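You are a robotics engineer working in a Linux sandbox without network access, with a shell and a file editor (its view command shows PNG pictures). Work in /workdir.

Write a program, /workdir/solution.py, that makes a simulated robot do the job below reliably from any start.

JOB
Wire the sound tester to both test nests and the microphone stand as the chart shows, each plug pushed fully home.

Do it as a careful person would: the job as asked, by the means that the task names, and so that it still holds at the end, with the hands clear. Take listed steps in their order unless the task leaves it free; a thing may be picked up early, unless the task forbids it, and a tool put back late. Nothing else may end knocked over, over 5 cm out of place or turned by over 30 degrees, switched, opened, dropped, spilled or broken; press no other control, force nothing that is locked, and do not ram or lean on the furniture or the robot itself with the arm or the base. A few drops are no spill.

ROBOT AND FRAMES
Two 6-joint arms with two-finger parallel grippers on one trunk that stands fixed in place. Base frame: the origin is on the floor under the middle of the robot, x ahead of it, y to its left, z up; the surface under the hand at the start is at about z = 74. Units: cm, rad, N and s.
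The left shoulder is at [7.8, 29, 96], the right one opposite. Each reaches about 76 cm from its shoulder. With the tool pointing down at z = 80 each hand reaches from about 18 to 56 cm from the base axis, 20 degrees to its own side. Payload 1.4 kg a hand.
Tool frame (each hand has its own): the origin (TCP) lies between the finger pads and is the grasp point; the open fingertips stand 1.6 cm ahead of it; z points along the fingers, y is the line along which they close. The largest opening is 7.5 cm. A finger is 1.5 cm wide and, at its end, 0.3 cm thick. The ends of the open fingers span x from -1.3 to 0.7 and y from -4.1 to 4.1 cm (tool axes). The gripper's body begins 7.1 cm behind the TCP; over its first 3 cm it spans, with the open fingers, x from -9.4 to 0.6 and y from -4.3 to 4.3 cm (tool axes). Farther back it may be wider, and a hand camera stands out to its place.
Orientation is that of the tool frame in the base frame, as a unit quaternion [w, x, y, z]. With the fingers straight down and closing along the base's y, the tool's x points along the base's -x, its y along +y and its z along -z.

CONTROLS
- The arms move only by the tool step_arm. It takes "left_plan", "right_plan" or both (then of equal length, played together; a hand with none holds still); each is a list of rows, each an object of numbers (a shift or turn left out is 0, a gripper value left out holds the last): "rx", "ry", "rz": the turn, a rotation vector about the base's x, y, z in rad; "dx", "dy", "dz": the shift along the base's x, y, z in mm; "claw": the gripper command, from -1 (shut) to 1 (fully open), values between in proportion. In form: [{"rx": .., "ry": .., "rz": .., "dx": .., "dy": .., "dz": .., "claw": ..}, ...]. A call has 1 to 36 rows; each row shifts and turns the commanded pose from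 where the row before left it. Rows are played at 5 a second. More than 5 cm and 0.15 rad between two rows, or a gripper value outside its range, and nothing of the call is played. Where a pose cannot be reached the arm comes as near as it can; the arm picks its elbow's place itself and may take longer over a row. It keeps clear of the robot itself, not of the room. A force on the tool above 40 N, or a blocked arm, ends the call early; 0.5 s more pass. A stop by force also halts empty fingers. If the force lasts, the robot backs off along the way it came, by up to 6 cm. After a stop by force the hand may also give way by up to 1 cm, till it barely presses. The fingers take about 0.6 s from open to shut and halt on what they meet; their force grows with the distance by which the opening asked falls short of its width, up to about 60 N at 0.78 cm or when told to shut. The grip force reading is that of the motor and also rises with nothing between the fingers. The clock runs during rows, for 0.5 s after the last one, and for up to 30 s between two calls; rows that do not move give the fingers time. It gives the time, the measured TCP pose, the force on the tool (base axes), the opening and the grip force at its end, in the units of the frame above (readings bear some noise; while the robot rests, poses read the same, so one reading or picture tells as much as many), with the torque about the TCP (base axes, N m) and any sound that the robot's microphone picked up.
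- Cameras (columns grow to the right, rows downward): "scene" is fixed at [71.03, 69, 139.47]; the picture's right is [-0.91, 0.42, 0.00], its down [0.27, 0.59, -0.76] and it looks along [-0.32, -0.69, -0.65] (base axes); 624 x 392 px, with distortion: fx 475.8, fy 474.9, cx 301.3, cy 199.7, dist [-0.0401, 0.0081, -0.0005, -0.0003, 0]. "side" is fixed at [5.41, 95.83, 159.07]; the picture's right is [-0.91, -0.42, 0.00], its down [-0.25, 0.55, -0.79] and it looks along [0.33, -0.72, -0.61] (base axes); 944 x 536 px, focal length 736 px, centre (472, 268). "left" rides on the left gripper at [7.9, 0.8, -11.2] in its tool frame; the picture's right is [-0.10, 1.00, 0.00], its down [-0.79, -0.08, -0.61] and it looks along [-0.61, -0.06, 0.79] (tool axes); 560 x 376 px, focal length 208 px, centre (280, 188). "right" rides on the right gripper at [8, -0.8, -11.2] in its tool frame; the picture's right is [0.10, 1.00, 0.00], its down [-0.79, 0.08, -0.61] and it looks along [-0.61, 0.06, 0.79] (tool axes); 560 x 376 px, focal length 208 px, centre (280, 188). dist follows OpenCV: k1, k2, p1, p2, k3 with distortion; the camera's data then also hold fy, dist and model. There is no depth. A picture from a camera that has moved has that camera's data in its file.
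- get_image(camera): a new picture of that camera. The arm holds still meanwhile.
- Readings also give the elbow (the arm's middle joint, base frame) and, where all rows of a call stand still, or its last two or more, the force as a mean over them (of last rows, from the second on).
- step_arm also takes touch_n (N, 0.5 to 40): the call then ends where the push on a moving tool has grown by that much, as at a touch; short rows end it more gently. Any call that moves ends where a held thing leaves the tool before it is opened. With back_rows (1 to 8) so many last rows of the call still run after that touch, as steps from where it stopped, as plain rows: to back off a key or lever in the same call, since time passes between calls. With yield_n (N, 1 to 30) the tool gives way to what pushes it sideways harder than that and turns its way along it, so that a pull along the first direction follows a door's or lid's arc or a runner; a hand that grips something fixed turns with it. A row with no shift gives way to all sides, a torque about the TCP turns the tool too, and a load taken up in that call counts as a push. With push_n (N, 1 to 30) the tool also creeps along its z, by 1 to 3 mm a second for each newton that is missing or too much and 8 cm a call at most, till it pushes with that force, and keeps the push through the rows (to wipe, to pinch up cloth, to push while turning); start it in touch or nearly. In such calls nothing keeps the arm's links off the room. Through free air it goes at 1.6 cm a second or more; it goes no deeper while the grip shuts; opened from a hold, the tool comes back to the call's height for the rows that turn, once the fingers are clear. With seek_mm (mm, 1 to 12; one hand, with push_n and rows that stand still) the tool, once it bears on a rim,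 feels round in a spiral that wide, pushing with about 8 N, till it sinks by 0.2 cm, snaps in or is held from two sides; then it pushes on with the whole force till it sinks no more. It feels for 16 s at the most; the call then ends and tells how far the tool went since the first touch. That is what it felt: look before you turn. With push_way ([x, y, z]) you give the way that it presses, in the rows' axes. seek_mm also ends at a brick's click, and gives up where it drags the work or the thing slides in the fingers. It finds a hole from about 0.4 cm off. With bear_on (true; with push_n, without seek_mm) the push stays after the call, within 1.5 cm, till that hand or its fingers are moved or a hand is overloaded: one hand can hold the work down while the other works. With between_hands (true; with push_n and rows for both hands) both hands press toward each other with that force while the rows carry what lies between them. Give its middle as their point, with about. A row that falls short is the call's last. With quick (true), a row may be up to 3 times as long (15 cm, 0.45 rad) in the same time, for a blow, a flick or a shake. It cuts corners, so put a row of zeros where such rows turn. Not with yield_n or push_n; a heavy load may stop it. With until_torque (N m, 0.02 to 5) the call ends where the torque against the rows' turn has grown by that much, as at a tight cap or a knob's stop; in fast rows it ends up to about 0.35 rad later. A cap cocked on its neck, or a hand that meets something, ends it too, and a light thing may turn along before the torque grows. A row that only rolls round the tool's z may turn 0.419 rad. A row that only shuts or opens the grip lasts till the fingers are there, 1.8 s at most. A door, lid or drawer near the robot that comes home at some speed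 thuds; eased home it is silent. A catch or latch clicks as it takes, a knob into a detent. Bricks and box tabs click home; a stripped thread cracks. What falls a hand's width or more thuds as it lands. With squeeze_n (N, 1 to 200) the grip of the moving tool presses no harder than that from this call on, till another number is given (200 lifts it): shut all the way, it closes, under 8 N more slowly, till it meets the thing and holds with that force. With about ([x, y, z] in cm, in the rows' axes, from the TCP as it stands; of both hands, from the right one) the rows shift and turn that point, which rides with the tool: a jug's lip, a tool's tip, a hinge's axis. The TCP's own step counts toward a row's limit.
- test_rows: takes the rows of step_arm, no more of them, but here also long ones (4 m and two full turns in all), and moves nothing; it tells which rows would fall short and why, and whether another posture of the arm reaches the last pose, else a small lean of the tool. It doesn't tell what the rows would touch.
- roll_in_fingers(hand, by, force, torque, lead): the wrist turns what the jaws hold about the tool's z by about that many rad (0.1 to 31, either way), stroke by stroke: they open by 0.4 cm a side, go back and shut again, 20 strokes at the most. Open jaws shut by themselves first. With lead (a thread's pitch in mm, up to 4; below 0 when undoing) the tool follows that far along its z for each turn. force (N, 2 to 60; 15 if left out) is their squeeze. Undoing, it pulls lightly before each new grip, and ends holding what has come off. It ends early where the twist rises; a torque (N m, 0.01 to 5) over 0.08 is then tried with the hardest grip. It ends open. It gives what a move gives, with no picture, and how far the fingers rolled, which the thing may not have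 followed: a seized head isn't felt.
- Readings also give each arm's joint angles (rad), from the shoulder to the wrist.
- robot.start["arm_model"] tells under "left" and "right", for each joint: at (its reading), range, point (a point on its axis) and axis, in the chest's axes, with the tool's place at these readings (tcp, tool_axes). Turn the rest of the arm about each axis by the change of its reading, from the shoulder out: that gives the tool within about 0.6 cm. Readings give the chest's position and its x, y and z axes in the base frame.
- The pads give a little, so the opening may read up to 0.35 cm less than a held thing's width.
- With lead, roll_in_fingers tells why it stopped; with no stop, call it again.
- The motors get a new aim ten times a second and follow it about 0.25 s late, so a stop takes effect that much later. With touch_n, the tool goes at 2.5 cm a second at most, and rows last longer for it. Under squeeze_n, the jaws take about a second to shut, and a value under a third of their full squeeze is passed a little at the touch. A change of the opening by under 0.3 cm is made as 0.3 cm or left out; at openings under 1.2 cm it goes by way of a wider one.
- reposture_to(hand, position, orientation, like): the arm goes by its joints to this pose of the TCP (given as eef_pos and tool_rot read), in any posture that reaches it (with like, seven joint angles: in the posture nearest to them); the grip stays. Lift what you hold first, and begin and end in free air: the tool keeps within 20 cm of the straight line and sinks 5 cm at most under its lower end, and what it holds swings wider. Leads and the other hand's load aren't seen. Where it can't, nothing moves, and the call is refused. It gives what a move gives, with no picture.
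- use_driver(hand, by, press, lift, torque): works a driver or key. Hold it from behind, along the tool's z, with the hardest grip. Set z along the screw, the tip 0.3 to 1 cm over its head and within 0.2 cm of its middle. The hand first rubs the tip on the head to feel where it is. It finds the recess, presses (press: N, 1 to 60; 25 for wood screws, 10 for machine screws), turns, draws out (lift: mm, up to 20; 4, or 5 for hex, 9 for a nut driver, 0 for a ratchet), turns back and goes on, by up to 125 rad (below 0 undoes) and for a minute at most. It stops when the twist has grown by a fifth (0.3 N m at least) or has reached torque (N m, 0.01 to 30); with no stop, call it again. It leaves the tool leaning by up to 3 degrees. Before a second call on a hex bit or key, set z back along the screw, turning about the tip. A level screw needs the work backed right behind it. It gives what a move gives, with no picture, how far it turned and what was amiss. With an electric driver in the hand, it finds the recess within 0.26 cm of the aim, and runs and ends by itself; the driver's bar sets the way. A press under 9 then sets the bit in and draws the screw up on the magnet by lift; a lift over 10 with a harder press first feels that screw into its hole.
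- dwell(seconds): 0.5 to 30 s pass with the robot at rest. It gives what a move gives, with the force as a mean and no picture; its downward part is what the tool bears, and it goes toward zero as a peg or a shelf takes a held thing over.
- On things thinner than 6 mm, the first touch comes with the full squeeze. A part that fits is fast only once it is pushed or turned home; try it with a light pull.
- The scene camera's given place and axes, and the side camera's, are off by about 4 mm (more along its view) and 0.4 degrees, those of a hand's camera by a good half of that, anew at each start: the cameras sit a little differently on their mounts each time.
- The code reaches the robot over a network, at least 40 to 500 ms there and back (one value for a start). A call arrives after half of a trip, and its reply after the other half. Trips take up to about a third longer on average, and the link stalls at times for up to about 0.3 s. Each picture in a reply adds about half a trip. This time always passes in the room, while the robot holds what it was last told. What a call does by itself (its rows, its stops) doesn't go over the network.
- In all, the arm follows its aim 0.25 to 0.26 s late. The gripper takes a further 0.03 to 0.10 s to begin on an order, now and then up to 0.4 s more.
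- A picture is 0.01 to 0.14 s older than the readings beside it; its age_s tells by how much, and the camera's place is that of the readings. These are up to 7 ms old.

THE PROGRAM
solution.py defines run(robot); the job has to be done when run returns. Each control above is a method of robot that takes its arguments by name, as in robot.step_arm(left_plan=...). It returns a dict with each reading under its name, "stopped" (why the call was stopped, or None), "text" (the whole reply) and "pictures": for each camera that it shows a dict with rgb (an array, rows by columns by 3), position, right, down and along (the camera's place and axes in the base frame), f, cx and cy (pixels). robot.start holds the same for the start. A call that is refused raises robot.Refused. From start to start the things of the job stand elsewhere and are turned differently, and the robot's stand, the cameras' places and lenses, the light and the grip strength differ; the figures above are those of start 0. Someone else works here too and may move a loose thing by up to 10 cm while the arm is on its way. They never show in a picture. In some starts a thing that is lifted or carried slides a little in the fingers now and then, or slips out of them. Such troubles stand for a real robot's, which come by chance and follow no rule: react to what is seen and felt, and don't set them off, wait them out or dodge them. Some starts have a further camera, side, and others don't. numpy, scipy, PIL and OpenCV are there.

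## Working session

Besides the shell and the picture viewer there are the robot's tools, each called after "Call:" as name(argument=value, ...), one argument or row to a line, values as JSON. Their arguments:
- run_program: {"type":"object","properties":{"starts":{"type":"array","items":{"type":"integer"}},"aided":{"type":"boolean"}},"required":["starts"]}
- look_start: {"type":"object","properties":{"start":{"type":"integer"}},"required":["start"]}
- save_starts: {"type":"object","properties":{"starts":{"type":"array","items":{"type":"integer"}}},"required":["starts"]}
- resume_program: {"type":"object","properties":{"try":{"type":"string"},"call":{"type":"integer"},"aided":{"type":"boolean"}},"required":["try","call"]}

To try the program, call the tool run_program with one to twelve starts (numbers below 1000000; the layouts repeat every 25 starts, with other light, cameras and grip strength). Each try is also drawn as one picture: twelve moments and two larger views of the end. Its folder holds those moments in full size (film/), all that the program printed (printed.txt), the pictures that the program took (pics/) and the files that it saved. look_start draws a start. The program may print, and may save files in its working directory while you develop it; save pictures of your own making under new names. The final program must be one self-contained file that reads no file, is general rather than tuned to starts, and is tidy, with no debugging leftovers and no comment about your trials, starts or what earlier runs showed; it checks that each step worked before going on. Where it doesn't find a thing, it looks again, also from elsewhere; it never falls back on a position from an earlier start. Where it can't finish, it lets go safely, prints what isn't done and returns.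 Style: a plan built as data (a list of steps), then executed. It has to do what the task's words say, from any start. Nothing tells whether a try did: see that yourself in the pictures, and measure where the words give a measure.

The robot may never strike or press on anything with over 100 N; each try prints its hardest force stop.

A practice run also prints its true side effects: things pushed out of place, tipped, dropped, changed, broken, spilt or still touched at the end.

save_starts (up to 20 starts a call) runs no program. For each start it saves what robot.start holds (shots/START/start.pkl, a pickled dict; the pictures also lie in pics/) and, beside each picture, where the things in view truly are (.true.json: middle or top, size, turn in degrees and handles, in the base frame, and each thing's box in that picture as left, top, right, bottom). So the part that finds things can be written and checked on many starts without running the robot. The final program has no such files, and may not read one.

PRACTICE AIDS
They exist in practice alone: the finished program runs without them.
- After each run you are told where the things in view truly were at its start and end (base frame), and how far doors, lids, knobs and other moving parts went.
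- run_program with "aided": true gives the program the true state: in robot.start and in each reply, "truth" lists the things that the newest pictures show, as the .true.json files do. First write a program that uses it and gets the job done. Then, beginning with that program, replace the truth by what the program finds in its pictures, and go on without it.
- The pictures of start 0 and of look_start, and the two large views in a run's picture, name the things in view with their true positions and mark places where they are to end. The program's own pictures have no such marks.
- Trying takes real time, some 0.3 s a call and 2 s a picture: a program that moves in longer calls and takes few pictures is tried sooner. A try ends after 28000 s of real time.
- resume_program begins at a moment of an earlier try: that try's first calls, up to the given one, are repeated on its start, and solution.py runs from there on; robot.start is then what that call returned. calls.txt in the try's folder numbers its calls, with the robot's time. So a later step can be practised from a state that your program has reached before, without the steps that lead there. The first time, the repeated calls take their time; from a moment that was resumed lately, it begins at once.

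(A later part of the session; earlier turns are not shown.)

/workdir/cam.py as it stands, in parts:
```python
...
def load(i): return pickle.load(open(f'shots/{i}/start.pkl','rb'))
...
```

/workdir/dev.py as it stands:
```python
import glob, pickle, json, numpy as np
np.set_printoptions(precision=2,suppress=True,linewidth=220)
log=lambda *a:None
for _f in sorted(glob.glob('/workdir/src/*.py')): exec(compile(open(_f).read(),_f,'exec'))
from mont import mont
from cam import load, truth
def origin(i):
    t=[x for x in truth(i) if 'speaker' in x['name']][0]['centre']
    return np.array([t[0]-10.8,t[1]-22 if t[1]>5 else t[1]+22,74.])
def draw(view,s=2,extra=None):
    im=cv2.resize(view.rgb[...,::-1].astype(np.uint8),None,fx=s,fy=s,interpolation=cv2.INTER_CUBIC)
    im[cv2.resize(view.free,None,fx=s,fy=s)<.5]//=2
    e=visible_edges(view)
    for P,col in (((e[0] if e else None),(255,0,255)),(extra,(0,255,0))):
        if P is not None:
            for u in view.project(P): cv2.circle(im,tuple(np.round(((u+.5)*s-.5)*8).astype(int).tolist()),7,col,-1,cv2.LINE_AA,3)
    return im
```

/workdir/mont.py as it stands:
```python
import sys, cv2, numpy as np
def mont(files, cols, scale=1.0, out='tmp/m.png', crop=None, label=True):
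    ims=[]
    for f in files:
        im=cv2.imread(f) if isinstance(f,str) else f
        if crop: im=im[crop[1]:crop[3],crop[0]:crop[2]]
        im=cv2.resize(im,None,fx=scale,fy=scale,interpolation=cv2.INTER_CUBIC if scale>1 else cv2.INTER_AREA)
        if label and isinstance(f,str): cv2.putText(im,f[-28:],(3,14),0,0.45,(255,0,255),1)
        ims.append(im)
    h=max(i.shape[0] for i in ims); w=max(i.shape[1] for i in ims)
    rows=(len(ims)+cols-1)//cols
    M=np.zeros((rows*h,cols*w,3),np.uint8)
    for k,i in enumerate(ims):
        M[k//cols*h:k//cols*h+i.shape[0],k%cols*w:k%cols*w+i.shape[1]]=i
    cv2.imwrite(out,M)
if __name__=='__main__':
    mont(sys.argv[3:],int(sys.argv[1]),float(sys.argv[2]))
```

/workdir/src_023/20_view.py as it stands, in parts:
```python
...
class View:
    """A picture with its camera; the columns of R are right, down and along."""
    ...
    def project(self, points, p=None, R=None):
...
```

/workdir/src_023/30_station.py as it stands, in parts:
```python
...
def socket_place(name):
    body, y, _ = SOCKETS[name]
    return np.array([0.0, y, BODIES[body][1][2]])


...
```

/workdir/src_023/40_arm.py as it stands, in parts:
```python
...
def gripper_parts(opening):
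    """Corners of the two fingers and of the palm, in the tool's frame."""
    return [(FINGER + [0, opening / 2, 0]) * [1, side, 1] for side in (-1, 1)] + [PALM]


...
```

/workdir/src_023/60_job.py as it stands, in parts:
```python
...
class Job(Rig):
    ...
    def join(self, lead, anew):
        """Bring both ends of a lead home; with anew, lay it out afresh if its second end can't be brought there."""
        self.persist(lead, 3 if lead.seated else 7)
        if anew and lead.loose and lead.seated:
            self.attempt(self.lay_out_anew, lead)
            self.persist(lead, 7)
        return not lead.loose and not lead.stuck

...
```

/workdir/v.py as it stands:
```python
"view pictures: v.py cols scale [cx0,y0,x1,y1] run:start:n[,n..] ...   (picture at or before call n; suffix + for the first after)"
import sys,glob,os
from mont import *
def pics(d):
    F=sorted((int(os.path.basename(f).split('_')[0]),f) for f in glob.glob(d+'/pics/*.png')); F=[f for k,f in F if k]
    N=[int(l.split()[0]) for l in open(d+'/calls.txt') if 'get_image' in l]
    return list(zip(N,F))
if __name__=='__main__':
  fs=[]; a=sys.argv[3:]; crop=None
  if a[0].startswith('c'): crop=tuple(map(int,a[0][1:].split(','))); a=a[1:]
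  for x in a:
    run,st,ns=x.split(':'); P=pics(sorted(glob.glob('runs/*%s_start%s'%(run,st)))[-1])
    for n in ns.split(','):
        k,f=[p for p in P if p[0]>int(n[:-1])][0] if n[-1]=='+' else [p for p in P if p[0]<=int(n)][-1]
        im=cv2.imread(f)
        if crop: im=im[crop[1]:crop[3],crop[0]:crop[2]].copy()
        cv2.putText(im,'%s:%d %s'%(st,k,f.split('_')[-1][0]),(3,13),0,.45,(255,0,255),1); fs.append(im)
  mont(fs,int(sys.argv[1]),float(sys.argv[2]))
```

```bash
cd /workdir; sed -n 58,150p runs/023_start214/out.txt | cut -c1-170; python3 v.py 3 0.9 023:214:123,190,326,676,739,830
```

```text
== tester POWER 2 t=214 crowd [0.02 0.04]
   inspect [np.float64(0.78), np.float64(0.73)] [True, True] #128 r(-26.2,-6.2,-21)1.02 err [0.04 0.05 0.06] 0 tilt 90 est 89.7
   roll left 0.0 False #128 r(-26.2,-6.2,-21)1.02 err [0.04 0.05 0.06] 0 tilt 90 est 89.7
    above #130 r(-26.1,-6.1,-21)1.03 err [0.06 0.14 0.06] 0 tilt 90 est 89.7 crowd 0.01
    contact [ 0.02  0.15 -0.05] [-0.6, 0.4, 7.4] rise 0.06 open 2.38
    shut 1.06
     before #137 q0.79 r beta -0.6 (0.3) mid [0.13 1.03] ([-0.05  1.02]) op 1.06 edge [-1.93  4.  ] F [ 4.  3. -3.] gap -0.00
     pressed #143 q0.76 r beta 29.8 (30.2) mid [0.16 1.05] ([-0.05  0.87]) op 1.15 edge [-2.24 -0.16] F [ 5.  2. -7.] gap 0.10
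      F 0 q0.76 seen [-5.94  0.13  2.8 ] #150 sh 0.30 e16 op 1.08 rd [-5.94  0.13  2.8 ] F [ 3. -0. -2.] rot [0.2 1.4 0.5] | true-est [0.11 0.01 0.1 ] tilt 2
     after #150 q0.76 r beta 30.2 (30.2) mid [0.07 1.06] ([-0.05  0.87]) op 1.08
      F 0 q0.76 seen [ 0.09 -0.14  2.08] #152 sh 0.30 e15 op 1.08 rd [ 0.09 -0.14  2.08] F [-5. -0.  0.] rot [-0.2 -0.7 -0.3] | true-est [ 0.12 -0.    0.12] tilt 0
      F 0 q0.73 seen [-0.1  -0.03  1.02] #154 sh 0.30 e16 op 1.08 rd [-0.1  -0.03  1.02] F [-4.  0.  2.] rot [0.  0.2 0.1] | true-est [0.09 0.03 0.08] tilt 1
     peck -0.00 from [0.12 0.05 0.37]
      F 6 q0.66 seen [-0.12  0.09 -0.31] #157 sh 0.30 e16 op 1.08 rd [-0.21  0.16 -0.54] F [-1. -1.  8.] rot [-0.1  0.1  0.1] | true-est [ 0.21 -0.05  0.01] tilt 2
      F10 q0.65 seen [ 0.14  0.17 -0.74] #159 sh 0.30 e16 op 1.08 rd [-0.32 -0.01 -0.84] F [-2.  1. 10.] rot [-0.6 -0.2 -0.4] | true-est [-0.04 -0.15  0.24] tilt 2
      push 9 [-0.29  0.04 -0.83] [-5.  0. 14.]
      push 12 [-0.41  0.02 -1.01] [-9. -1. 17.]
      push 15 [-0.46 -0.02 -1.19] [-6.  0. 17.]
      push 18 [-0.51 -0.01 -1.3 ] [-9. -0. 21.]
      push 21 [-0.24 -0.01 -1.44] [-8. -0. 19.]
      push 24 [-0.17 -0.02 -1.57] [-11.   1.  22.]
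      push 27 [-0.09 -0.04 -1.78] [-13.   0.  23.]
      push 30 [-0.13 -0.03 -2.4 ] [-12.   1.  24.]
     snapped False 30
      push -6 [ 0.72  0.06 -1.12] [-6.  0. -6.]
      push -9 [ 0.77  0.02 -1.03] [-7. -0. -8.]
      push -12 [ 0.82  0.09 -0.95] [ -7.   0. -10.]
      push -15 [ 0.9   0.01 -0.83] [ -6.   1. -15.]
      push -18 [ 0.99  0.04 -0.57] [ -3.   1. -20.]
      push -21 [ 9.43  0.03 19.98] [-1.  1. -4.]
   SETBACK the plug doesn't snap in
  survey 2 [np.float64(0.9), np.float64(0.81)] #190 r (-5,-11,170)0.8 (-24,-3,-2)1.0 | r (-14,21,22)1.0 (-16,26,21)1.0 | w (-15,-1,30)0.8 (-14,-6,32)0.9 | w (-25,11,-28)0
== tester POWER 2 t=350 crowd [0.1  0.02]
   inspect [np.float64(0.76), np.float64(0.73)] [True, True] #195 r(-24.2,-3.3,-5)1.00 err [ 0.03  0.07 -0.02] 0 tilt 87 est 88.6
   roll left 0.0 False #195 r(-24.2,-3.3,-5)1.00 err [ 0.03  0.07 -0.02] 0 tilt 87 est 88.6
    above #197 r(-24.2,-3.4,-4)1.03 err [ 0.02  0.02 -0.02] 1 tilt 87 est 88.6 crowd 0.02
    contact [-0.12 -0.06 -0.07] [1.6, 0.7, 9.5] rise 0.08 open 2.37
    shut 1.05
     before #204 q0.70 r beta 3.1 (1.7) mid [0.1  0.98] ([-0.13  1.  ]) op 1.05 edge [-1.94  3.95] F [ 5.  3. -1.] gap -0.00
     pressed #211 q0.79 r beta 28.8 (30.3) mid [0.13 1.01] ([-0.13  0.86]) op 1.15 edge [-2.27 -0.2 ] F [ 6.  4. -7.] gap 0.10
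      F 0 q0.76 seen [-6.24  0.41  2.92] #218 sh 0.38 e14 op 1.08 rd [-6.24  0.41  2.91] F [ 3. -0. -2.] rot [0.4 0.9 0.6] | true-est [-0.01 -0.02  0.09] tilt 2
     after #218 q0.76 r beta 30.3 (30.3) mid [0.12 0.99] ([-0.13  0.86]) op 1.08
      F 0 q0.76 seen [0.14 0.21 2.15] #220 sh 0.38 e15 op 1.08 rd [0.13 0.21 2.15] F [-5.  1.  1.] rot [ 0.3 -0.7  0.2] | true-est [ 0.03 -0.01  0.05] tilt 1
      F 0 q0.79 seen [ 0.12 -0.17  1.58] #224 sh 0.38 e15 op 1.08 rd [ 0.12 -0.17  1.58] F [0. 0. 2.] rot [-0.  -0.2 -0.4] | true-est [0.07 0.04 0.12] tilt 1
      F 0 q0.74 seen [ 0.29 -0.27  1.17] #226 sh 0.38 e15 op 1.08 rd [ 0.29 -0.27  1.17] F [1. 0. 1.] rot [-0.1 -0.6 -0.5] | true-est [ 0.   -0.04  0.13] tilt 1
      F 0 q0.74 seen [ 0.09 -0.06  0.99] #228 sh 0.38 e15 op 1.08 rd [ 0.09 -0.06  0.99] F [ 2.  1. -1.] rot [ 0.3 -0.  -0.2] | true-est [0.04 0.03 0.11] tilt 1
      F 0 q0.75 seen [ 0.09 -0.11  0.98] #230 sh 0.38 e15 op 1.08 rd [ 0.09 -0.11  0.98] F [ 1. -1.  0.] rot [-0.2 -0.1 -0.1] | true-est [0.04 0.06 0.12] tilt 1
      F 0 q0.73 seen [-0.12  0.13  0.83] #232 sh 0.35 e14 op 1.08 rd [-0.12  0.13  0.83] F [1. 0. 0.] rot [-0.   0.1  0.4] | true-est [0.03 0.05 0.07] tilt 1
     peck -0.00 from [-0.08  0.01  0.25]
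      F 6 q0.55 seen [-0.12  0.02 -0.32] #236 sh 0.35 e14 op 1.08 rd [-0.12  0.02 -0.47] F [-1.  0.  8.] rot [0.1 0.3 0. ] | true-est [ 0.11 -0.01  0.17] tilt 1
      F10 q0.48 seen [-0.25 -0.08 -0.55] #238 sh 0.35 e14 op 1.08 rd [-0.25 -0.08 -0.8 ] F [-2.  1.  9.] rot [ 0.1  1.  -0. ] | true-est [0.29 0.13 0.4 ] tilt 1
      push 9 [-0.21 -0.03 -0.78] [-4. -0. 12.]
      push 12 [-0.38 -0.08 -0.98] [-6. -0. 17.]
      push 15 [-0.4  -0.08 -1.17] [-2.  0. 15.]
      push 18 [-0.43 -0.09 -1.26] [-6. -1. 18.]
      push 21 [-0.46 -0.08 -1.28] [-7.  1. 22.]
      push 24 [-0.47 -0.08 -1.35] [-9.  1. 24.]
      push 27 [-0.38 -0.11 -1.5 ] [-10.   0.  23.]
      push 30 [-0.57 -0.09 -1.96] [-11.   1.  27.]
     snapped False 30
      push -6 [ 0.35 -0.06 -0.44] [-5. -0. -4.]
      push -9 [ 0.41 -0.02 -0.34] [ -1.  -1. -10.]
      push -12 [ 0.51  0.02 -0.26] [ -3.   0. -12.]
      push -15 [ 0.56  0.04 -0.18] [ -4.  -1. -15.]
      push -18 [ 8.82 -0.04 20.2 ] [0. 1. 0.]
   SETBACK the plug doesn't snap in
  survey 2 [np.float64(0.89), np.float64(0.84)] #268 r (-5,-12,159)0.8 (-24,-0,-9)1.0 | r (-14,21,21)1.0 (-16,26,22)1.0 | w (-17,-0,28)0.7 (-14,-6,32)0.9 | w (-25,11,-28)
== tester POWER 2 t=496 crowd [0.05 0.  ]
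   inspect [np.float64(0.74), np.float64(0.74)] [True, True] #273 r(-23.5,-0.4,-9)1.01 err [0.09 0.06 0.03] 0 tilt 90 est 91.0
   roll left 0.0 False #273 r(-23.5,-0.4,-9)1.01 err [0.09 0.06 0.03] 0 tilt 90 est 91.0
    above #275 r(-23.6,-0.4,-9)1.03 err [0.02 0.03 0.03] 0 tilt 90 est 91.0 crowd 0.00
    contact [-0.15  0.04 -0.11] [0.3, -0.3, 9.7] rise 0.03 open 2.38
    shut 1.05
     before #282 q0.78 r beta 0.3 (-0.7) mid [-0.1  1.1] ([-0.22  1.01]) op 1.05 edge [-1.87  3.96] F [ 4.  2. -2.] gap -0.00
     pressed #290 q0.76 r beta 30.9 (31.0) mid [-0.11  0.89] ([-0.22  0.85]) op 1.15 edge [-2.42 -0.36] F [ 4.  2. -5.] gap 0.10
      F 0 q0.77 seen [-6.18  0.11  3.  ] #297 sh 0.23 e16 op 1.08 rd [-6.18  0.11  3.  ] F [ 3. -1. -1.] rot [0.3 1.3 0.3] | true-est [0.04 0.01 0.1 ] tilt 1
     after #297 q0.77 r beta 31.0 (31.0) mid [-0.13  0.95] ([-0.22  0.85]) op 1.08
      F 0 q0.79 seen [ 0.1  -0.2   2.05] #299 sh 0.23 e15 op 1.08 rd [ 0.1  -0.2   2.05] F [-4. -1.  1.] rot [-0.1 -0.9 -0.4] | true-est [0.03 0.02 0.05] tilt 1
      F 0 q0.74 seen [0.06 0.13 1.75] #303 sh 0.23 e16 op 1.08 rd [0.06 0.13 1.75] F [0. 0. 2.] rot [0.2 0.1 0.1] | true-est [-0.01  0.02  0.05] tilt 0
      F 0 q0.64 seen [-0.06  0.14  0.88] #305 sh 0.23 e15 op 1.08 rd [-0.06  0.14  0.88] F [-0. -1.  1.] rot [ 0.  -0.3  0. ] | true-est [ 0.03 -0.05  0.02] tilt 0
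      F 0 q0.68 seen [0.06 0.05 0.88] #307 sh 0.23 e16 op 1.08 rd [0.06 0.05 0.88] F [-3. -0.  1.] rot [ 0.1 -0.1  0.3] | true-est [ 0.03 -0.    0.02] tilt 0
     peck -0.00 from [-0.07  0.02  0.21]
      F 6 q0.63 seen [-0.13  0.08 -0.26] #310 sh 0.23 e16 op 1.08 rd [-0.15 -0.06 -0.43] F [-0.  1.  8.] rot [0.  0.3 0.1] | true-est [ 0.12 -0.08  0.06] tilt 0
      F10 q0.59 seen [-0.07  0.04 -0.69] #312 sh 0.23 e16 op 1.08 rd [-0.29 -0.05 -0.78] F [-2.  1.  9.] rot [ 0.2 -0.4  0.1] | true-est [ 0.08 -0.04  0.19] tilt 0
      push 9 [-0.21  0.12 -0.77] [-3. -1. 14.]
      push 12 [-0.38 -0.14 -1.  ] [-8.  1. 17.]
     TEXT 315 heard: snap
      push 15 [-0.42 -0.08 -1.46] [-3.  1. 14.]
     snapped True 15
      push 15 [-0.42 -0.08 -1.48] [-6.  0. 18.]
      push 18 [-0.45 -0.06 -1.51] [-9.  1. 20.]
  survey 2 [np.float64(0.88), np.float64(0.83)] #326 r (-5,-11,119)0.7 | r (-14,21,23)1.0 (-16,26,22)1.0 | w (-13,-1,12)0.8 (-12,-5,10)0.8 | w (-25,11,-28)0.9 (-27,7,-28)
== nest 2 POWER t=602 crowd [0.03]
```

View /workdir/tmp/m.png

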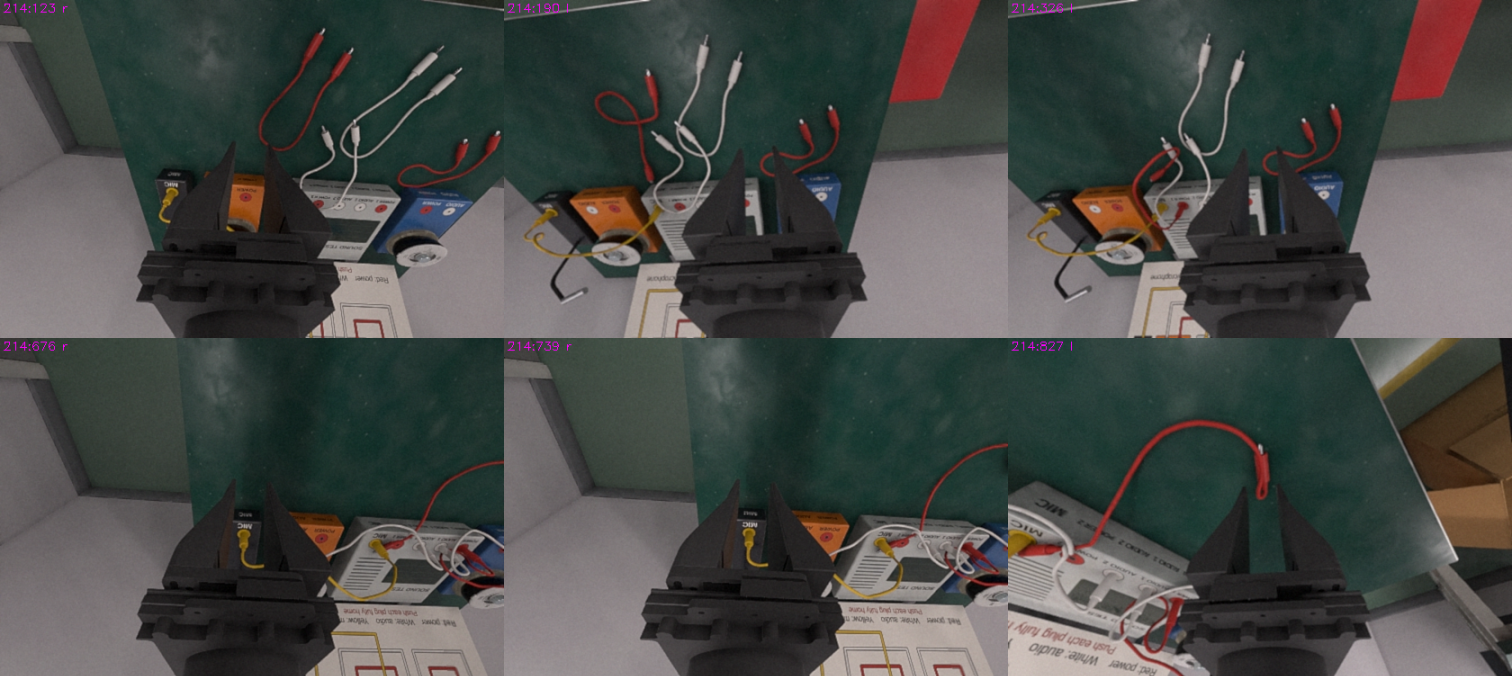

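```bash
cd /workdir; for r in 017 019 023; do echo "run $r"; grep -h "SETBACK" runs/${r}_start*/out.txt | sed 's/stopped in row.*/force stop/' | sort | uniq -c | sort -rn | head -12; python3 att.py $r | grep -v clean | grep -i "snap\|unplug" | cut -c1-170; done
```

```text
run 017
     28    SETBACK the plug won't tilt in the fingers
      9    SETBACK the plug is held too near its nose
      9    SETBACK the plug doesn't snap in
      6    SETBACK the fingers can't get down to the plug
      4    SETBACK the plug isn't where it was
      3    SETBACK the pin doesn't find the hole
      2    SETBACK force stop
      1    SETBACK there is no plug between the fingers
38 N2A r #801 (-15.8,-13.9,25) t95 c-0.1 o1.08 b29g-0.0 |sh0.00 e39 x-0.13 t0 pk1 F30  ! doesn't snap in
38 unplugTA2  o1.08  TEXT 990 heard: pop
38 unplugTA1  o1.08  TEXT 1039 heard: pop
38 unplugTA2  o1.08  TEXT 1300 heard: pop
38 N2A r0.3 #1372 (-15.3,-14.9,35) t80 c-0.1 o1.08 b28g0.0 |sh0.18 e36 x-0.21 t0 pk1 F30  ! doesn't snap in
38 N2A r #1438 (-18.9,-17.7,2) t82 c-0.1 o1.08 b26g-0.0 |sh0.00 e39 x-0.12 t1 pk1 F30  ! doesn't snap in
38 N2A r #1499 (-18.2,-13.9,9) t82 c-0.1 o1.08 b32g0.0 |sh0.00 e42 x-0.09 t2 pk1 F30  ! doesn't snap in
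38 N2A r #1558 (-16.2,-18.0,10) t82 c-0.1 o1.12 b32g-0.0 |sh0.00 e46 x0.06 t0 pk3 F30  ! doesn't snap in
38 N2A r-0.3 #1710 (-19.2,-17.9,1) t82 c-0.1 o1.08 b34g0.0 |sh0.25 e37 x0.19 t6 pk3 F30  ! doesn't snap in
38 N2A r-0.3 #1790 (-19.2,-14.2,0) t82 c-0.1 o1.12 b32g0.0 |sh0.20 e43 x0.1 t0 pk5 F30  ! doesn't snap in
46 unplugN2A  o1.09  TEXT 998 heard: pop
59 TA2 l-0.3 #706 (-27.2,-2.6,17) t90 c0.1 o1.08 b37g0.1 |sh0.00 e20 x0.21 t8 pk8 F30  ! doesn't snap in
59 N2A r0.3 #1344 (-7.2,-6.0,62) t90 cr0.11 c-0.0 o1.08 b10g0.1 b10g0.1 b13g0.1 |sh0.13 e22 x-0.8 t13 pk9 F30  STOP 1480  12 (right hand):  45 N ;! doesn't snap in
run 019
     20    SETBACK the plug won't tilt in the fingers
     14    SETBACK the plug isn't where it was
      9    SETBACK the fingers can't get down to the plug
      8    SETBACK force stop
      3    SETBACK the plug doesn't snap in
      1    SETBACK the plug is held too near its nose
102 unplugTA1  o1.10  TEXT 880 heard: pop
112 unplugTP2  o1.09  TEXT 924 heard: pop;STOP 926  16 (left hand):  45 N ;!  16 (left hand):  45 N 
113 unplugTA1  o1.08  TEXT 703 heard: pop
117 N2A r #335 (-13.0,2.9,-29) t78 c-0.2 o1.06 b28g0.0 |sh-0.02 e18 x0.05 t0 pk2 F30  ! doesn't snap in
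117 TA1 l #473 (-28.2,8.9,25) t88 c-0.1 o1.04 b30g0.1 |sh0.33 e17 x0.18 t1 pk2 F30  ! doesn't snap in
117 TA1 l #539 (-22.2,17.7,-13) t88 c-0.1 o1.08 b29g0.2 b30g0.2 |sh0.00 e16 x-0.18 t0 pk1 F30  ! doesn't snap in;TEXT 611 the left forearm leant on something;TEXT 613 the
run 023
     13    SETBACK the plug isn't where it was
     10    SETBACK something holds the hand back
      5    SETBACK the plug doesn't snap in
      1    SETBACK the plug won't tilt in the fingers
      1    SETBACK force stop
213 N2P r #129 (-26.6,-22.8,-20) t89 c-0.1 o1.08 b33g0.0 |sh0.10 e16 x0.06 t1 pk1 F30  ! doesn't snap in
213 unplugN2P  o1.08  TEXT 811 heard: pop
214 TP2 l #128 (-26.2,-6.2,-21) t89 c-0.1 o1.06 b30g0.1 |sh0.30 e15 x0.12 t0 pk1 F30  ! doesn't snap in
214 TP2 l #195 (-24.2,-3.3,-5) t88 c-0.1 o1.05 b29g0.1 |sh0.38 e15 x0.03 t1 pk1 F30  ! doesn't snap in
214 unplugTP2  o1.09  TEXT 657 heard: pop
214 TP2 l #743 (-18.0,9.3,29) t90 c-0.1 o1.05 b-5g0.1 b-5g0.1 |sh0.10 e13 x-0.68 t31 pk1 F30  ! doesn't snap in
217 N2A r #381 (-16.2,3.5,-23) t84 c0.2 o1.08 b30g0.2 b31g0.2 |sh0.03 e14 x0.12 t0 pk1 F30  ! doesn't snap in
```

```bash
cd /workdir; cat a42.py; cat exp/dbg.py | head -120; ls shots | head -40 | tr '\n' ' '
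```

```text
from dev import *
import v,sys
def view_of(run,st,n):
    d='runs/%s_start%s'%(run,st); K=pickle.load(open(d+'/keep.pkl','rb')); k=[k for k in K if k['n']>=n][0]
    f=dict(v.pics(d))[k['n']]; data=json.load(open(f[:-4]+'.json')); data['rgb']=cv2.imread(f)[...,::-1]
    w=View(data)
    for part in gripper_parts(k['opening']):
        cv2.fillConvexPoly(w.free,cv2.convexHull(w.project(part,*k['mount']).astype(np.int32)),0)
    w.free=cv2.erode(w.free,np.ones((5,5))); w.p,w.R,w.quality=k['p'],k['R'],k['q']; return w,k
if __name__=='__main__':
  ims=[]
  for st,n,c in ((101,247,'red'),(111,60,'yellow'),(111,96,'yellow'),(111,149,'yellow')):
    w,k=view_of('019',st,n); print(st,n,w.quality,[(p.nose,p.way,round(p.score,2)) for p in find_plugs(w,[c])])
    for t in k['truth']:
        if t['name']==c+' plug':
            p=np.array(t['centre'])-k['o']; u=w.project(p); ring=w.project(p+1.8*np.array([heading(a) for a in np.arange(4)*1.57+.7])); print('   ',p,u,sample(w.rgb,u),sample(paint_map(w,c),u),sample(w.rgb,ring).mean(0),sample(paint_map(w,'bench'),ring))
    ims+=[cv2.cvtColor(np.uint8(255*paint_map(w,x)),8) for x in (c,'bench')]
  mont(ims,4,.8)


import pickle, time
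np.set_printoptions(precision=2,suppress=True,linewidth=220)
LOG=open('out.txt','w')
def log(*a): print(*a,file=LOG,flush=True)
SPY=None
def things(r):
    t=r.get('truth',[]); return t['things'] if isinstance(t,dict) else t
class Spy:
    def __init__(s,robot):
        s.r=robot; s.start=robot.start; s.Refused=robot.Refused; s.n=0; s.truth=things(robot.start); s.time=0; s.last=robot.start; s.keep=[]; s.calls=[]; s.misses=[]
        sp=[x for x in s.truth if 'speaker' in x['name']]
        s.o=np.array([sp[0]['centre'][0]-10.8,sp[0]['centre'][1]-22 if sp[0]['centre'][1]>5 else sp[0]['centre'][1]+22,74.]) if sp else None
    def __getattr__(s,k):
        def f(**kw):
            r=getattr(s.r,k)(**kw); s.n+=1
            if r.get('stopped'): log('STOP',s.n,r['stopped'][:110])
            s.calls.append((s.n,k,kw,{a:b for a,b in r.items() if a not in ('pictures','truth','text')}))
            if s.n%20==0: pickle.dump(s.calls,open('calls.pkl','wb'))
            for l in r['text'].split('\n'):
                if 'stops so far' in l: continue
                if not l.startswith(('left','right','chest','time')) and k!='get_image': log('     TEXT',s.n,l[:200])
                elif 'heard' in l: log('     TEXT',s.n,k,l[:200])
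            if k=='get_image': s.truth=things(r); s.pic=s.n
            else: s.last=r; s.time=r['time']
            return r
        return f
def spy(robot):
    global SPY
    SPY=Spy(robot); look=Rig.look
    def spied(self,arm,loaded=False):
        v=SPY.view=look(self,arm,loaded); SPY.keep.append(dict(n=SPY.n,arm=arm.name,p=v.p,R=v.R,q=v.quality,opening=arm.opening,mount=arm.mount,pose=arm.pose,truth=SPY.truth,o=SPY.o,errors=arm.errors,joints=arm.q))
        if len(SPY.keep)%10==0: pickle.dump(SPY.keep,open('keep.pkl','wb'))
        return v
    Rig.look=spied
    return SPY
def true_near(colour,point):
    T=[dict(x,c=np.array(x['centre'])-SPY.o) for x in SPY.truth if x['name']==colour+' plug'] if SPY.o is not None else []
    return min(T,key=lambda x:np.linalg.norm(x['c']-point),default=None)
def centre(p): return p.at((PIN_LENGTH[p.colour]-4)/2)
def check_plug(p):
    yaw=np.degrees(np.arctan2(-p.way[1],-p.way[0])); t=true_near(p.colour,centre(p))
    s='#%d %s(%.1f,%.1f,%d)%.2f'%(SPY.pic,p.colour[0],*p.nose[:2],yaw,p.score)
    if t: s+=' err %s %d tilt %d'%(centre(p)-t['c'],(yaw-t['yaw']-90+90)%180-90,t['tilt'])+' est %.1f'%(90-np.degrees(p.dip))
    return s
def check_leads(job):
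    return '#%d '%SPY.pic+' | '.join(l.colour[0]+' '+' '.join('-' if p is None else '(%.0f,%.0f,%d)%.1f'%(*p.nose[:2],np.degrees(np.arctan2(-p.way[1],-p.way[0])),p.score) for p in l.loose) for l in job.leads if l.loose)
def check_held(ins,view):
    p,R=ins.arm.pose_in(view); est=ins.held.moved(p,R); t=true_near(est.colour,centre(est))
    s='#%d sh %.2f e%.0f op %.2f rd %s F %s rot %s'%(SPY.pic,ins.shift,ins.corners[-1].max(),ins.arm.opening,ins.offset(),(ins.axes@SPY.last[ins.arm.name+'_force']).round(),(ins.axes@np.degrees(turn_between(ins.R,R))).round(1))
    if t: s+=' | true-est %s tilt %d'%(ins.axes@(t['c']-centre(est)),t['tilt'])
    return s
def in_hand(job,arm,held,name,edge=None,gap=0):
    v=SPY.view; p,R=arm.pose_in(v); t=true_near(held.colour,centre(held.moved(p,R))); true=held
    if t:
        flat=unit(np.cross(UP,R[:,1])); flat*=np.sign(flat@R[:,0]); a=np.radians(t['tilt'])
        way=R.T@(np.sin(a)*flat-np.cos(a)*UP)
        if name=='after': way=held.way
        way=unit(way*[1,0,1]); c=R.T@(t['c']-p); c[1]=0
        true=Plug(held.colour,c-way*(PIN_LENGTH[held.colour]-4)/2,way)
    log('     %s #%d q%.2f %s beta %.1f (%.1f) mid %s (%s) op %.2f'%(name,SPY.pic,v.quality,held.colour[0],-np.degrees(true.dip),-np.degrees(held.dip),true.middle[::2],held.middle[::2],arm.opening),*(['edge',(R.T@(edge-p))[::2],'F',(R.T@SPY.last[arm.name+'_force']).round(),'gap %.2f'%gap] if edge is not None else []))
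def finish(job):
    pickle.dump(SPY.misses,open('misses.pkl','wb'))
    pickle.dump(SPY.calls,open('calls.pkl','wb'))
    pickle.dump(SPY.keep,open('keep.pkl','wb')); job.picture('scene')
    log('END t=%.0f'%SPY.time,[(l.sockets,len(l.seated)) for l in job.leads if l.loose])
    if SPY.o is not None: log(*['%s%s t%d'%(x['name'][0],np.array(x['centre'])-SPY.o,x['tilt']) for x in SPY.truth if 'plug' in x['name']])
0 1 10 11 12 13 14 15 16 17 18 19 2 20 21 22 23 24 25 26 27 3 4 5 6 7 8 9 
```

```bash
cd /workdir; cat > a48.py <<'E'
"views over the socket for each insertion -> tmp/ins.pkl"
from a42 import *
import glob,re
out=[]
for run in ('017','019','023'):
  for d in sorted(glob.glob('runs/%s_start*'%run)):
    st=d.split('start')[1]
    K={k['n']:k for k in pickle.load(open(d+'/keep.pkl','rb'))}; P=dict(v.pics(d))
    for b in open(d+'/out.txt').read().split('== ')[1:]:
        if 'peck' not in b or b.startswith('unplug'): continue
        name=b.split(' t=')[0]; head=b.split('peck')[0]
        ns=[int(x) for x in re.findall(r'F 0 q.*?#(\d+)',head)]
        ok='snapped True' in b; pk=b.count('peck')
        out.append(dict(run=run,st=st,name=name,ns=ns,ok=ok,pk=pk,views=[(P[n],{a:b for a,b in K[n].items() if a!='truth'}) for n in ns if n in K]))
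pickle.dump(out,open('tmp/ins.pkl','wb')); print(len(out))
for o in out:
    if not o['ok'] or o['pk']>2: print(o['run'],o['st'],o['name'],o['ns'],o['ok'],o['pk'])
E
python3 a48.py
```

```text
386
017 32 tester AUDIO 1 [620, 622, 624] True 11
017 35 stand MIC [186, 188, 190, 192, 194, 196] True 7
017 35 tester POWER 1 [544, 546, 548, 550, 552, 554] True 3
017 35 tester AUDIO 2 [622, 624, 626] True 4
017 38 stand MIC [106, 108, 110, 112, 114, 116] True 3
017 38 tester AUDIO 2 [514, 516, 518] False 14
017 38 nest 2 AUDIO [824, 826, 828, 830, 832] False 1
017 38 tester AUDIO 2 [1235, 1237, 1239, 1241, 1243, 1245] True 3
017 38 nest 2 AUDIO [1393, 1395, 1397, 1399, 1401] False 1
017 38 nest 2 AUDIO [1459, 1461, 1463] False 1
017 38 nest 2 AUDIO [1519, 1521, 1523] False 1
017 38 nest 2 AUDIO [1580, 1582, 1584] False 3
017 38 nest 2 AUDIO [1729, 1731, 1733, 1735] False 3
017 38 nest 2 AUDIO [1815, 1817, 1819, 1821, 1823, 1825] False 5
017 39 tester POWER 2 [357, 359, 361, 363, 365] True 5
017 39 nest 2 AUDIO [729, 731, 733, 735, 737] True 5
017 46 nest 1 AUDIO [823, 825, 827] True 8
017 48 tester AUDIO 2 [518, 520, 522, 524] True 5
017 52 tester AUDIO 2 [348, 350, 352, 354, 356] True 4
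017 52 nest 1 AUDIO [615, 617, 619] True 6
017 54 tester MIC [156, 158, 160, 162, 164, 166] True 5
017 54 tester AUDIO 1 [517, 519, 521, 523, 525, 527] True 3
017 56 stand MIC [67, 69, 71] True 7
017 56 tester MIC [366, 368, 370, 372] True 14
017 58 tester MIC [229, 231, 233] True 5
017 58 tester AUDIO 1 [582, 584, 586] False 14
017 59 tester MIC [420, 422, 424, 426] True 9
017 59 tester AUDIO 2 [727, 729, 731, 733, 735, 737] False 8
017 59 tester AUDIO 2 [872, 874, 876, 878] True 4
017 59 nest 1 AUDIO [1161, 1163, 1165] False 14
017 59 nest 2 AUDIO [1373, 1375, 1377, 1379] False 9
017 59 nest 1 AUDIO [1579, 1581, 1583, 1585] True 8
019 102 nest 2 AUDIO [466, 468, 470, 472, 474, 476] True 6
019 102 tester AUDIO 1 [974, 976, 978, 980] True 12
019 109 nest 2 AUDIO [403, 405, 407] True 5
019 109 nest 1 AUDIO [547, 549, 551, 553, 555, 557] True 10
019 112 tester POWER 2 [428, 430, 432, 434] True 4
019 112 nest 1 POWER [561, 563, 565, 567, 569, 571] True 3
019 113 nest 1 POWER [272, 274, 276, 278, 280, 282] True 4
019 113 nest 2 AUDIO [582, 584, 586, 588, 590] True 3
019 113 tester AUDIO 1 [648, 650, 652, 654, 656, 658] True 3
019 117 nest 2 AUDIO [357, 359, 361, 363, 365, 367] False 2
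019 117 tester AUDIO 1 [494, 496, 498] False 2
019 117 tester AUDIO 1 [564, 566, 570, 572] False 1
019 117 tester AUDIO 1 [695, 697, 701, 703] True 3
023 202 nest 2 POWER [183, 185, 187, 189, 191] True 4
023 202 tester POWER 1 [376, 378, 380] True 4
023 202 nest 2 AUDIO [535, 537, 539, 541] True 3
023 210 nest 2 AUDIO [452, 454, 456, 458, 460, 462] True 4
023 212 tester AUDIO 2 [456, 458, 460, 462, 464, 466] True 4
023 212 nest 2 AUDIO [559, 561, 563, 565] True 3
023 213 nest 2 POWER [157, 159, 161, 163] False 1
023 213 tester POWER 2 [920, 922, 924, 926, 928] True 4
023 214 tester POWER 2 [150, 152, 154] False 1
023 214 tester POWER 2 [218, 220, 224, 226, 228, 230, 232] False 1
023 214 tester POWER 2 [768, 770, 772, 774, 776, 778] False 1
023 217 nest 2 AUDIO [412, 414, 416, 418, 420] False 1
023 221 nest 2 AUDIO [404, 406, 408, 410, 412, 414] True 5
023 223 nest 2 AUDIO [438, 440, 442, 444, 446, 448] True 6
```

```bash
cd /workdir; cat > a49.py <<'E'
from dev import *
from mont import *
import sys
I=pickle.load(open('tmp/ins.pkl','rb'))
def mk(f,k):
    data=json.load(open(f[:-4]+'.json')); data['rgb']=cv2.imread(f)[...,::-1]
    w=View(data)
    for part in gripper_parts(k['opening']):
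        cv2.fillConvexPoly(w.free,cv2.convexHull(w.project(part,*k['mount']).astype(np.int32)),0)
    w.free=cv2.erode(w.free,np.ones((5,5))); w.p,w.R,w.quality=k['p'],k['R'],k['q']; return w
def crop(o,i,h=36):
    f,k=o['views'][i]; w=mk(f,k); c=w.project(socket_place(o['name'])); 
    im=cv2.getRectSubPix(np.uint8(w.rgb[...,::-1]),(2*h,2*h),tuple(map(float,c))); im=cv2.resize(im,None,fx=3,fy=3,interpolation=cv2.INTER_CUBIC)
    cv2.putText(im,'%s:%d %s pk%d'%(o['st'],k['n'],'ok' if o['ok'] else 'NO',o['pk']),(2,12),0,.45,(255,0,255),1); return im
if __name__=='__main__':
    S=[o for o in I if not o['ok'] and o['pk']<3 and (o['st']!='38' or o['ns'][0]<1400) and o['ns'][0]!=768]
    print(len(S))
    mont([crop(o,i) for i in (0,1) for o in S[1:]],len(S)-1,0.9)
E
python3 a49.py
```

```text
9
```

View /workdir/tmp/m.png

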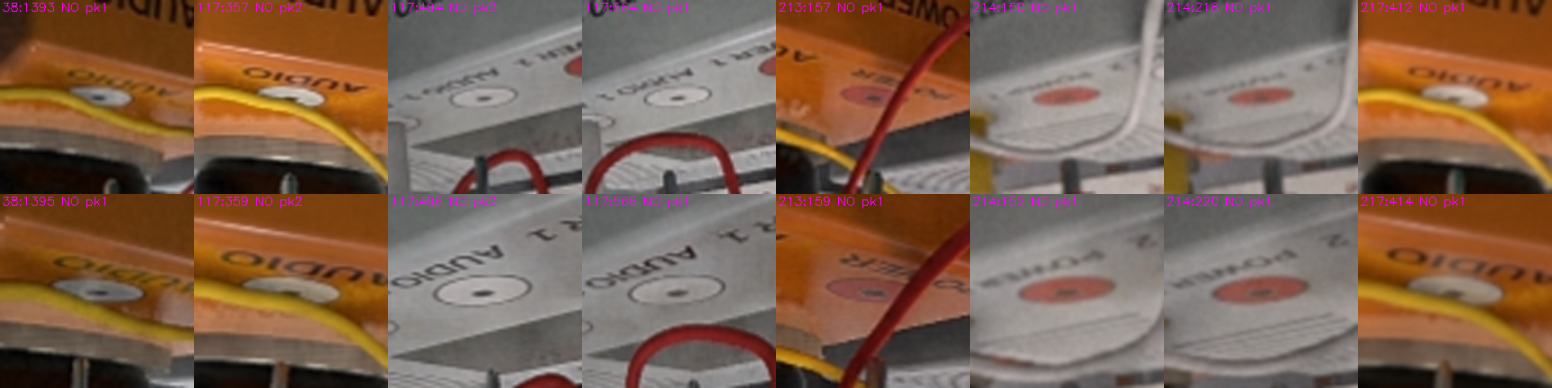

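```bash
cd /workdir; python3 v.py 4 2.0 c190,110,390,290 023:214:154,159,232,238,307,312 019:117:510,577; grep -n -A32 "== tester AUDIO 1" runs/019_start117/out.txt | sed -n 12,34p | cut -c1-170
```

```text
246-      F 0 q0.71 seen [ 0.05 -0.02  0.98] #498 sh 0.33 e17 op 1.08 rd [ 0.05 -0.02  0.98] F [-1.  1.  2.] rot [ 0.1 -0.1 -0.2] | true-est [0.18 0.04 0.02] tilt 1
247-     peck -0.00 from [0.08 0.14 0.32]
248-      F 6 q0.69 seen [ 0.01  0.12 -0.04] #501 sh 0.33 e17 op 1.08 rd [-0.08  0.21 -0.24] F [-3. -1.  9.] rot [-0.1 -0.1  0.2] | true-est [0.25 0.02 0.04] tilt 1
249-      F 0 q0.72 seen [-0.19  0.04  0.65] #505 sh 0.33 e16 op 1.08 rd [-0.19  0.04  0.65] F [ 3.  1. -0.] rot [-0.2  0.3 -0.1] | true-est [0.26 0.   0.05] tilt 1
250-     peck -0.10 from [-0.07  0.09  0.35]
251-      F 6 q0.67 seen [-0.26 -0.02 -0.47] #508 sh 0.33 e16 op 1.08 rd [-0.42 -0.04 -0.74] F [ 3. -0.  4.] rot [-0.2  0.2 -0.2] | true-est [0.25 0.02 0.07] tilt 1
252-      push 9 [-0.51 -0.08 -1.29] [2. 1. 8.]
253-      push 9 [-0.45 -0.04 -1.44] [-6.  0. 12.]
254-      push 12 [-0.63 -0.07 -1.71] [-5.  0. 16.]
255-      push 15 [-0.64 -0.1  -1.8 ] [-6. -0. 16.]
256-      push 18 [-0.61 -0.13 -1.88] [-6.  1. 17.]
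257-      push 21 [-0.5  -0.13 -1.99] [-7.  0. 19.]
258-      push 24 [-0.5  -0.12 -2.08] [-8.  0. 21.]
259-      push 27 [-0.47 -0.14 -2.17] [-11.   0.  23.]
260-      push 30 [-0.54 -0.12 -2.51] [-11.  -0.  23.]
261-     snapped False 30
262-      push -6 [ 0.25  0.24 -1.06] [-5. -0. -6.]
263-      push -9 [ 0.32  0.01 -0.93] [ -4.   0. -11.]
264-      push -12 [ 0.37  0.28 -0.8 ] [ -3.   0. -13.]
265-      push -15 [ 7.81  0.07 13.3 ] [ 1.  1. -1.]
266-   SETBACK the plug doesn't snap in
267-  survey 1 [np.float64(0.82)] #535 w (-10,-0,109)0.9 (-22,18,-15)0.9
268:== tester AUDIO 1 t=917 crowd [0.02 0.01]
```

View /workdir/tmp/m.png

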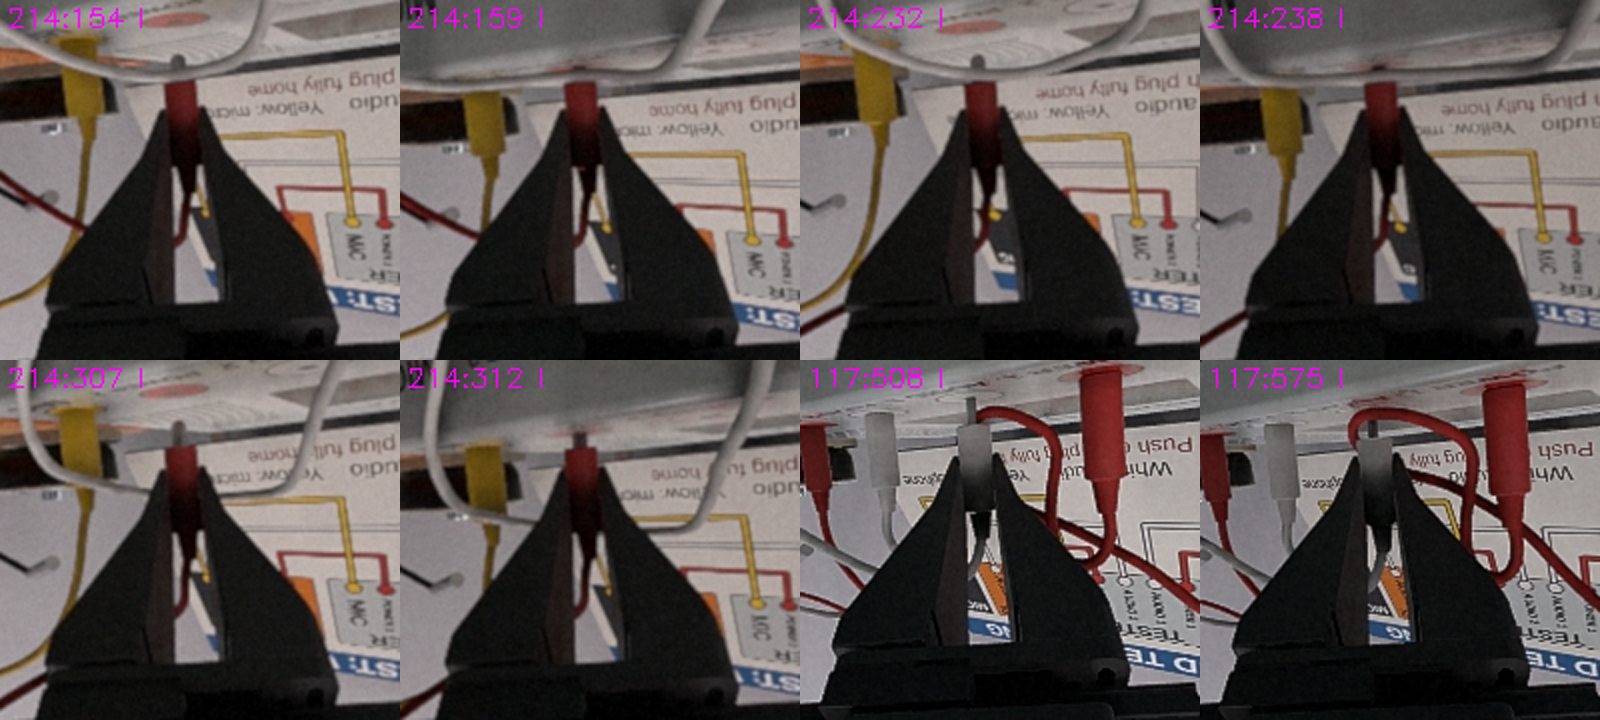

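```bash
cd /workdir; cat > a50.py <<'E'
import glob,re
for run in ('017','019','023'):
  for d in sorted(glob.glob('runs/%s_start*'%run)):
    txt=open(d+'/out.txt').read(); B=txt.split('== '); s=[]; flag=False
    for prev,b in zip(B,B[1:]):
        name=b.split('\n')[0].split(' t=')[0].replace('tester','T').replace('nest ','N').replace('AUDIO','A').replace('POWER','P').replace(' ','')
        if name.startswith('unplug'): s.append('<<'+name+'>>'); flag=True; continue
        if 'inspect' not in b:
            sv=[l for l in prev.split('\n') if 'survey' in l][-1]; m=re.search(r'#(\d+) (.*)',sv); flag=True
            c={'P':'r','A':'w','M':'y'}[[x for x in name if x in 'PAM'][0]]
            s.append('%s:NOWAY#%s[%s]'%(name,m.group(1),';'.join(x[2:] for x in m.group(2).split(' | ') if x[0]==c)))
        else:
            m=re.search('SETBACK (.*)',b)
            s.append(name+('+' if 'snapped True' in b else ':rel' if 'relocate' in b and not m else ':'+m.group(1).split()[-1] if m else '?'))
    if flag: print(d[5:],' '.join(s)[:1100]); print()
E
python3 a50.py
```

```text
017_start38 standMIC:fingers standMIC+ TMIC+ N2P+ TP2+ N1P+ TP1+ TA2:fingers TA2:hole TA2:fingers TA2+ N2A:plug N2A:rel N2A:in TA1+ N1A:NOWAY#951[(-20,-18,28)0.0;(-4,-2,-88)0.8] N2A:NOWAY#974[(-20,-18,28)0.0;(-4,-2,-87)0.7] <<unplugTA2>> TA2:NOWAY#1009[(-24,19,-45)0.0 (-4,1,50)0.8;(-4,0,-25)0.9] N1A:NOWAY#1022[(-16,16,-155)0.9 (-4,1,50)0.8;(-4,0,-27)0.9] <<unplugTA1>> N1A+ TA1+ TA2:plug TA2:rel TA2+ N2A:NOWAY#1286[(-4,33,-53)0.0] <<unplugTA2>> TA2+ N2A:rel N2A:in N2A:in N2A:in N2A:in N2A:fingers N2A:in N2A:in N2A:rel

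017_start46 standMIC+ TMIC+ N2P+ TP2? TP2+ N1P+ TP1+ TA2+ N2A:nose N2A+ TA1:nose TA1:nose TA1:nose TA1:nose TA1:nose TA1:fingers TA1+ N1A:nose N1A+ TA2:was TA2:was TA2:was <<unplugN2A>> N2A+ TA2:NOWAY#1074[(-24,-32,45)0.0] TA2:NOWAY#1100[(-24,-32,45)0.0]

017_start59 standMIC+ TMIC:fingers TMIC:fingers TMIC:fingers TMIC:fingers TMIC:fingers TMIC+ N2P+ TP2+ N1P+ TP1+ TA2:was TA2:in TA2+ N2A:NOWAY#921[(-6,-6,72)0.8;(-19,7,2)0.9 (-18,0,18)0.9] TA1+ N1A:plug N1A:rel N1A:fingers N1A:fingers N1A:hole N1A:rel N2A:in N2A+ N1A+

019_start102 standMIC+ TMIC+ N2P? N2P+ TP2+ N1P+ TP1+ TA2+ N2A? N2A+ TA1+ N1A:fingers N1A:plug N1A:plug N1A:plug N1A:plug N1A:fingers N1A:fingers N1A:plug N1A:plug <<unplugTA1>> TA1:fingers TA1+ N1A:fingers N1A:fingers N1A:fingers N1A:fingers N1A:fingers N1A+

019_start112 standMIC+ TMIC:rel TMIC+ N2P:fingers N2P:fingers N2P:fingers TP2+ N2P:plug N2P:was N2P:was N1P+ TP1+ TA2+ N2A:rel N2A+ TA1+ N1A+ N2P:plug N2P:was N2P:rel <<unplugTP2>> TP2+ N2P:fingers N2P:fingers N2P:fingers N2P:fingers N2P:fingers N2P:rel N2P+

019_start113 standMIC+ TMIC+ N2P+ TP2+ N1P+ TP1:fingers TP1+ TA2:fingers TA2+ N2A+ TA1+ N1A:NOWAY#687[(-6,-6,-39)0.6] N1A:NOWAY#689[(-6,-6,-39)0.7] <<unplugTA1>> N1A:fingers TA1:plug TA1+ N1A+

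023_start213 standMIC+ TMIC+ N2P:in N2P+ TP2:NOWAY#260[(-4,-12,-83)0.6;(-16,30,-9)0.9 (-17,25,-10)1.0] N1P+ TP1+ TA2+ N2A+ TA1+ N1A:fingers N1A:one N1A+ TP2:NOWAY#789[(-4,-11,-85)0.7] <<unplugN2P>> N2P+ TP2:rel TP2+

023_start214 standMIC+ TMIC+ TP2:in TP2:in TP2+ N2P:NOWAY#326[(-5,-11,119)0.7;(-14,21,23)1.0 (-16,26,22)1.0] N1P+ TP1+ TA2+ N2A+ TA1+ N1A+ N2P:NOWAY#634[(-4,-14,89)0.7] <<unplugTP2>> TP2:back TP2:in TP2:was TP2:was TP2:was TP2:was TP2:was TP2:was TP2:was TP2:was TP2:was TP2:was TP2:back TP2:back TP2:back TP2:rel TP2:back TP2:rel TP2:back TP2:back TP2:back
```

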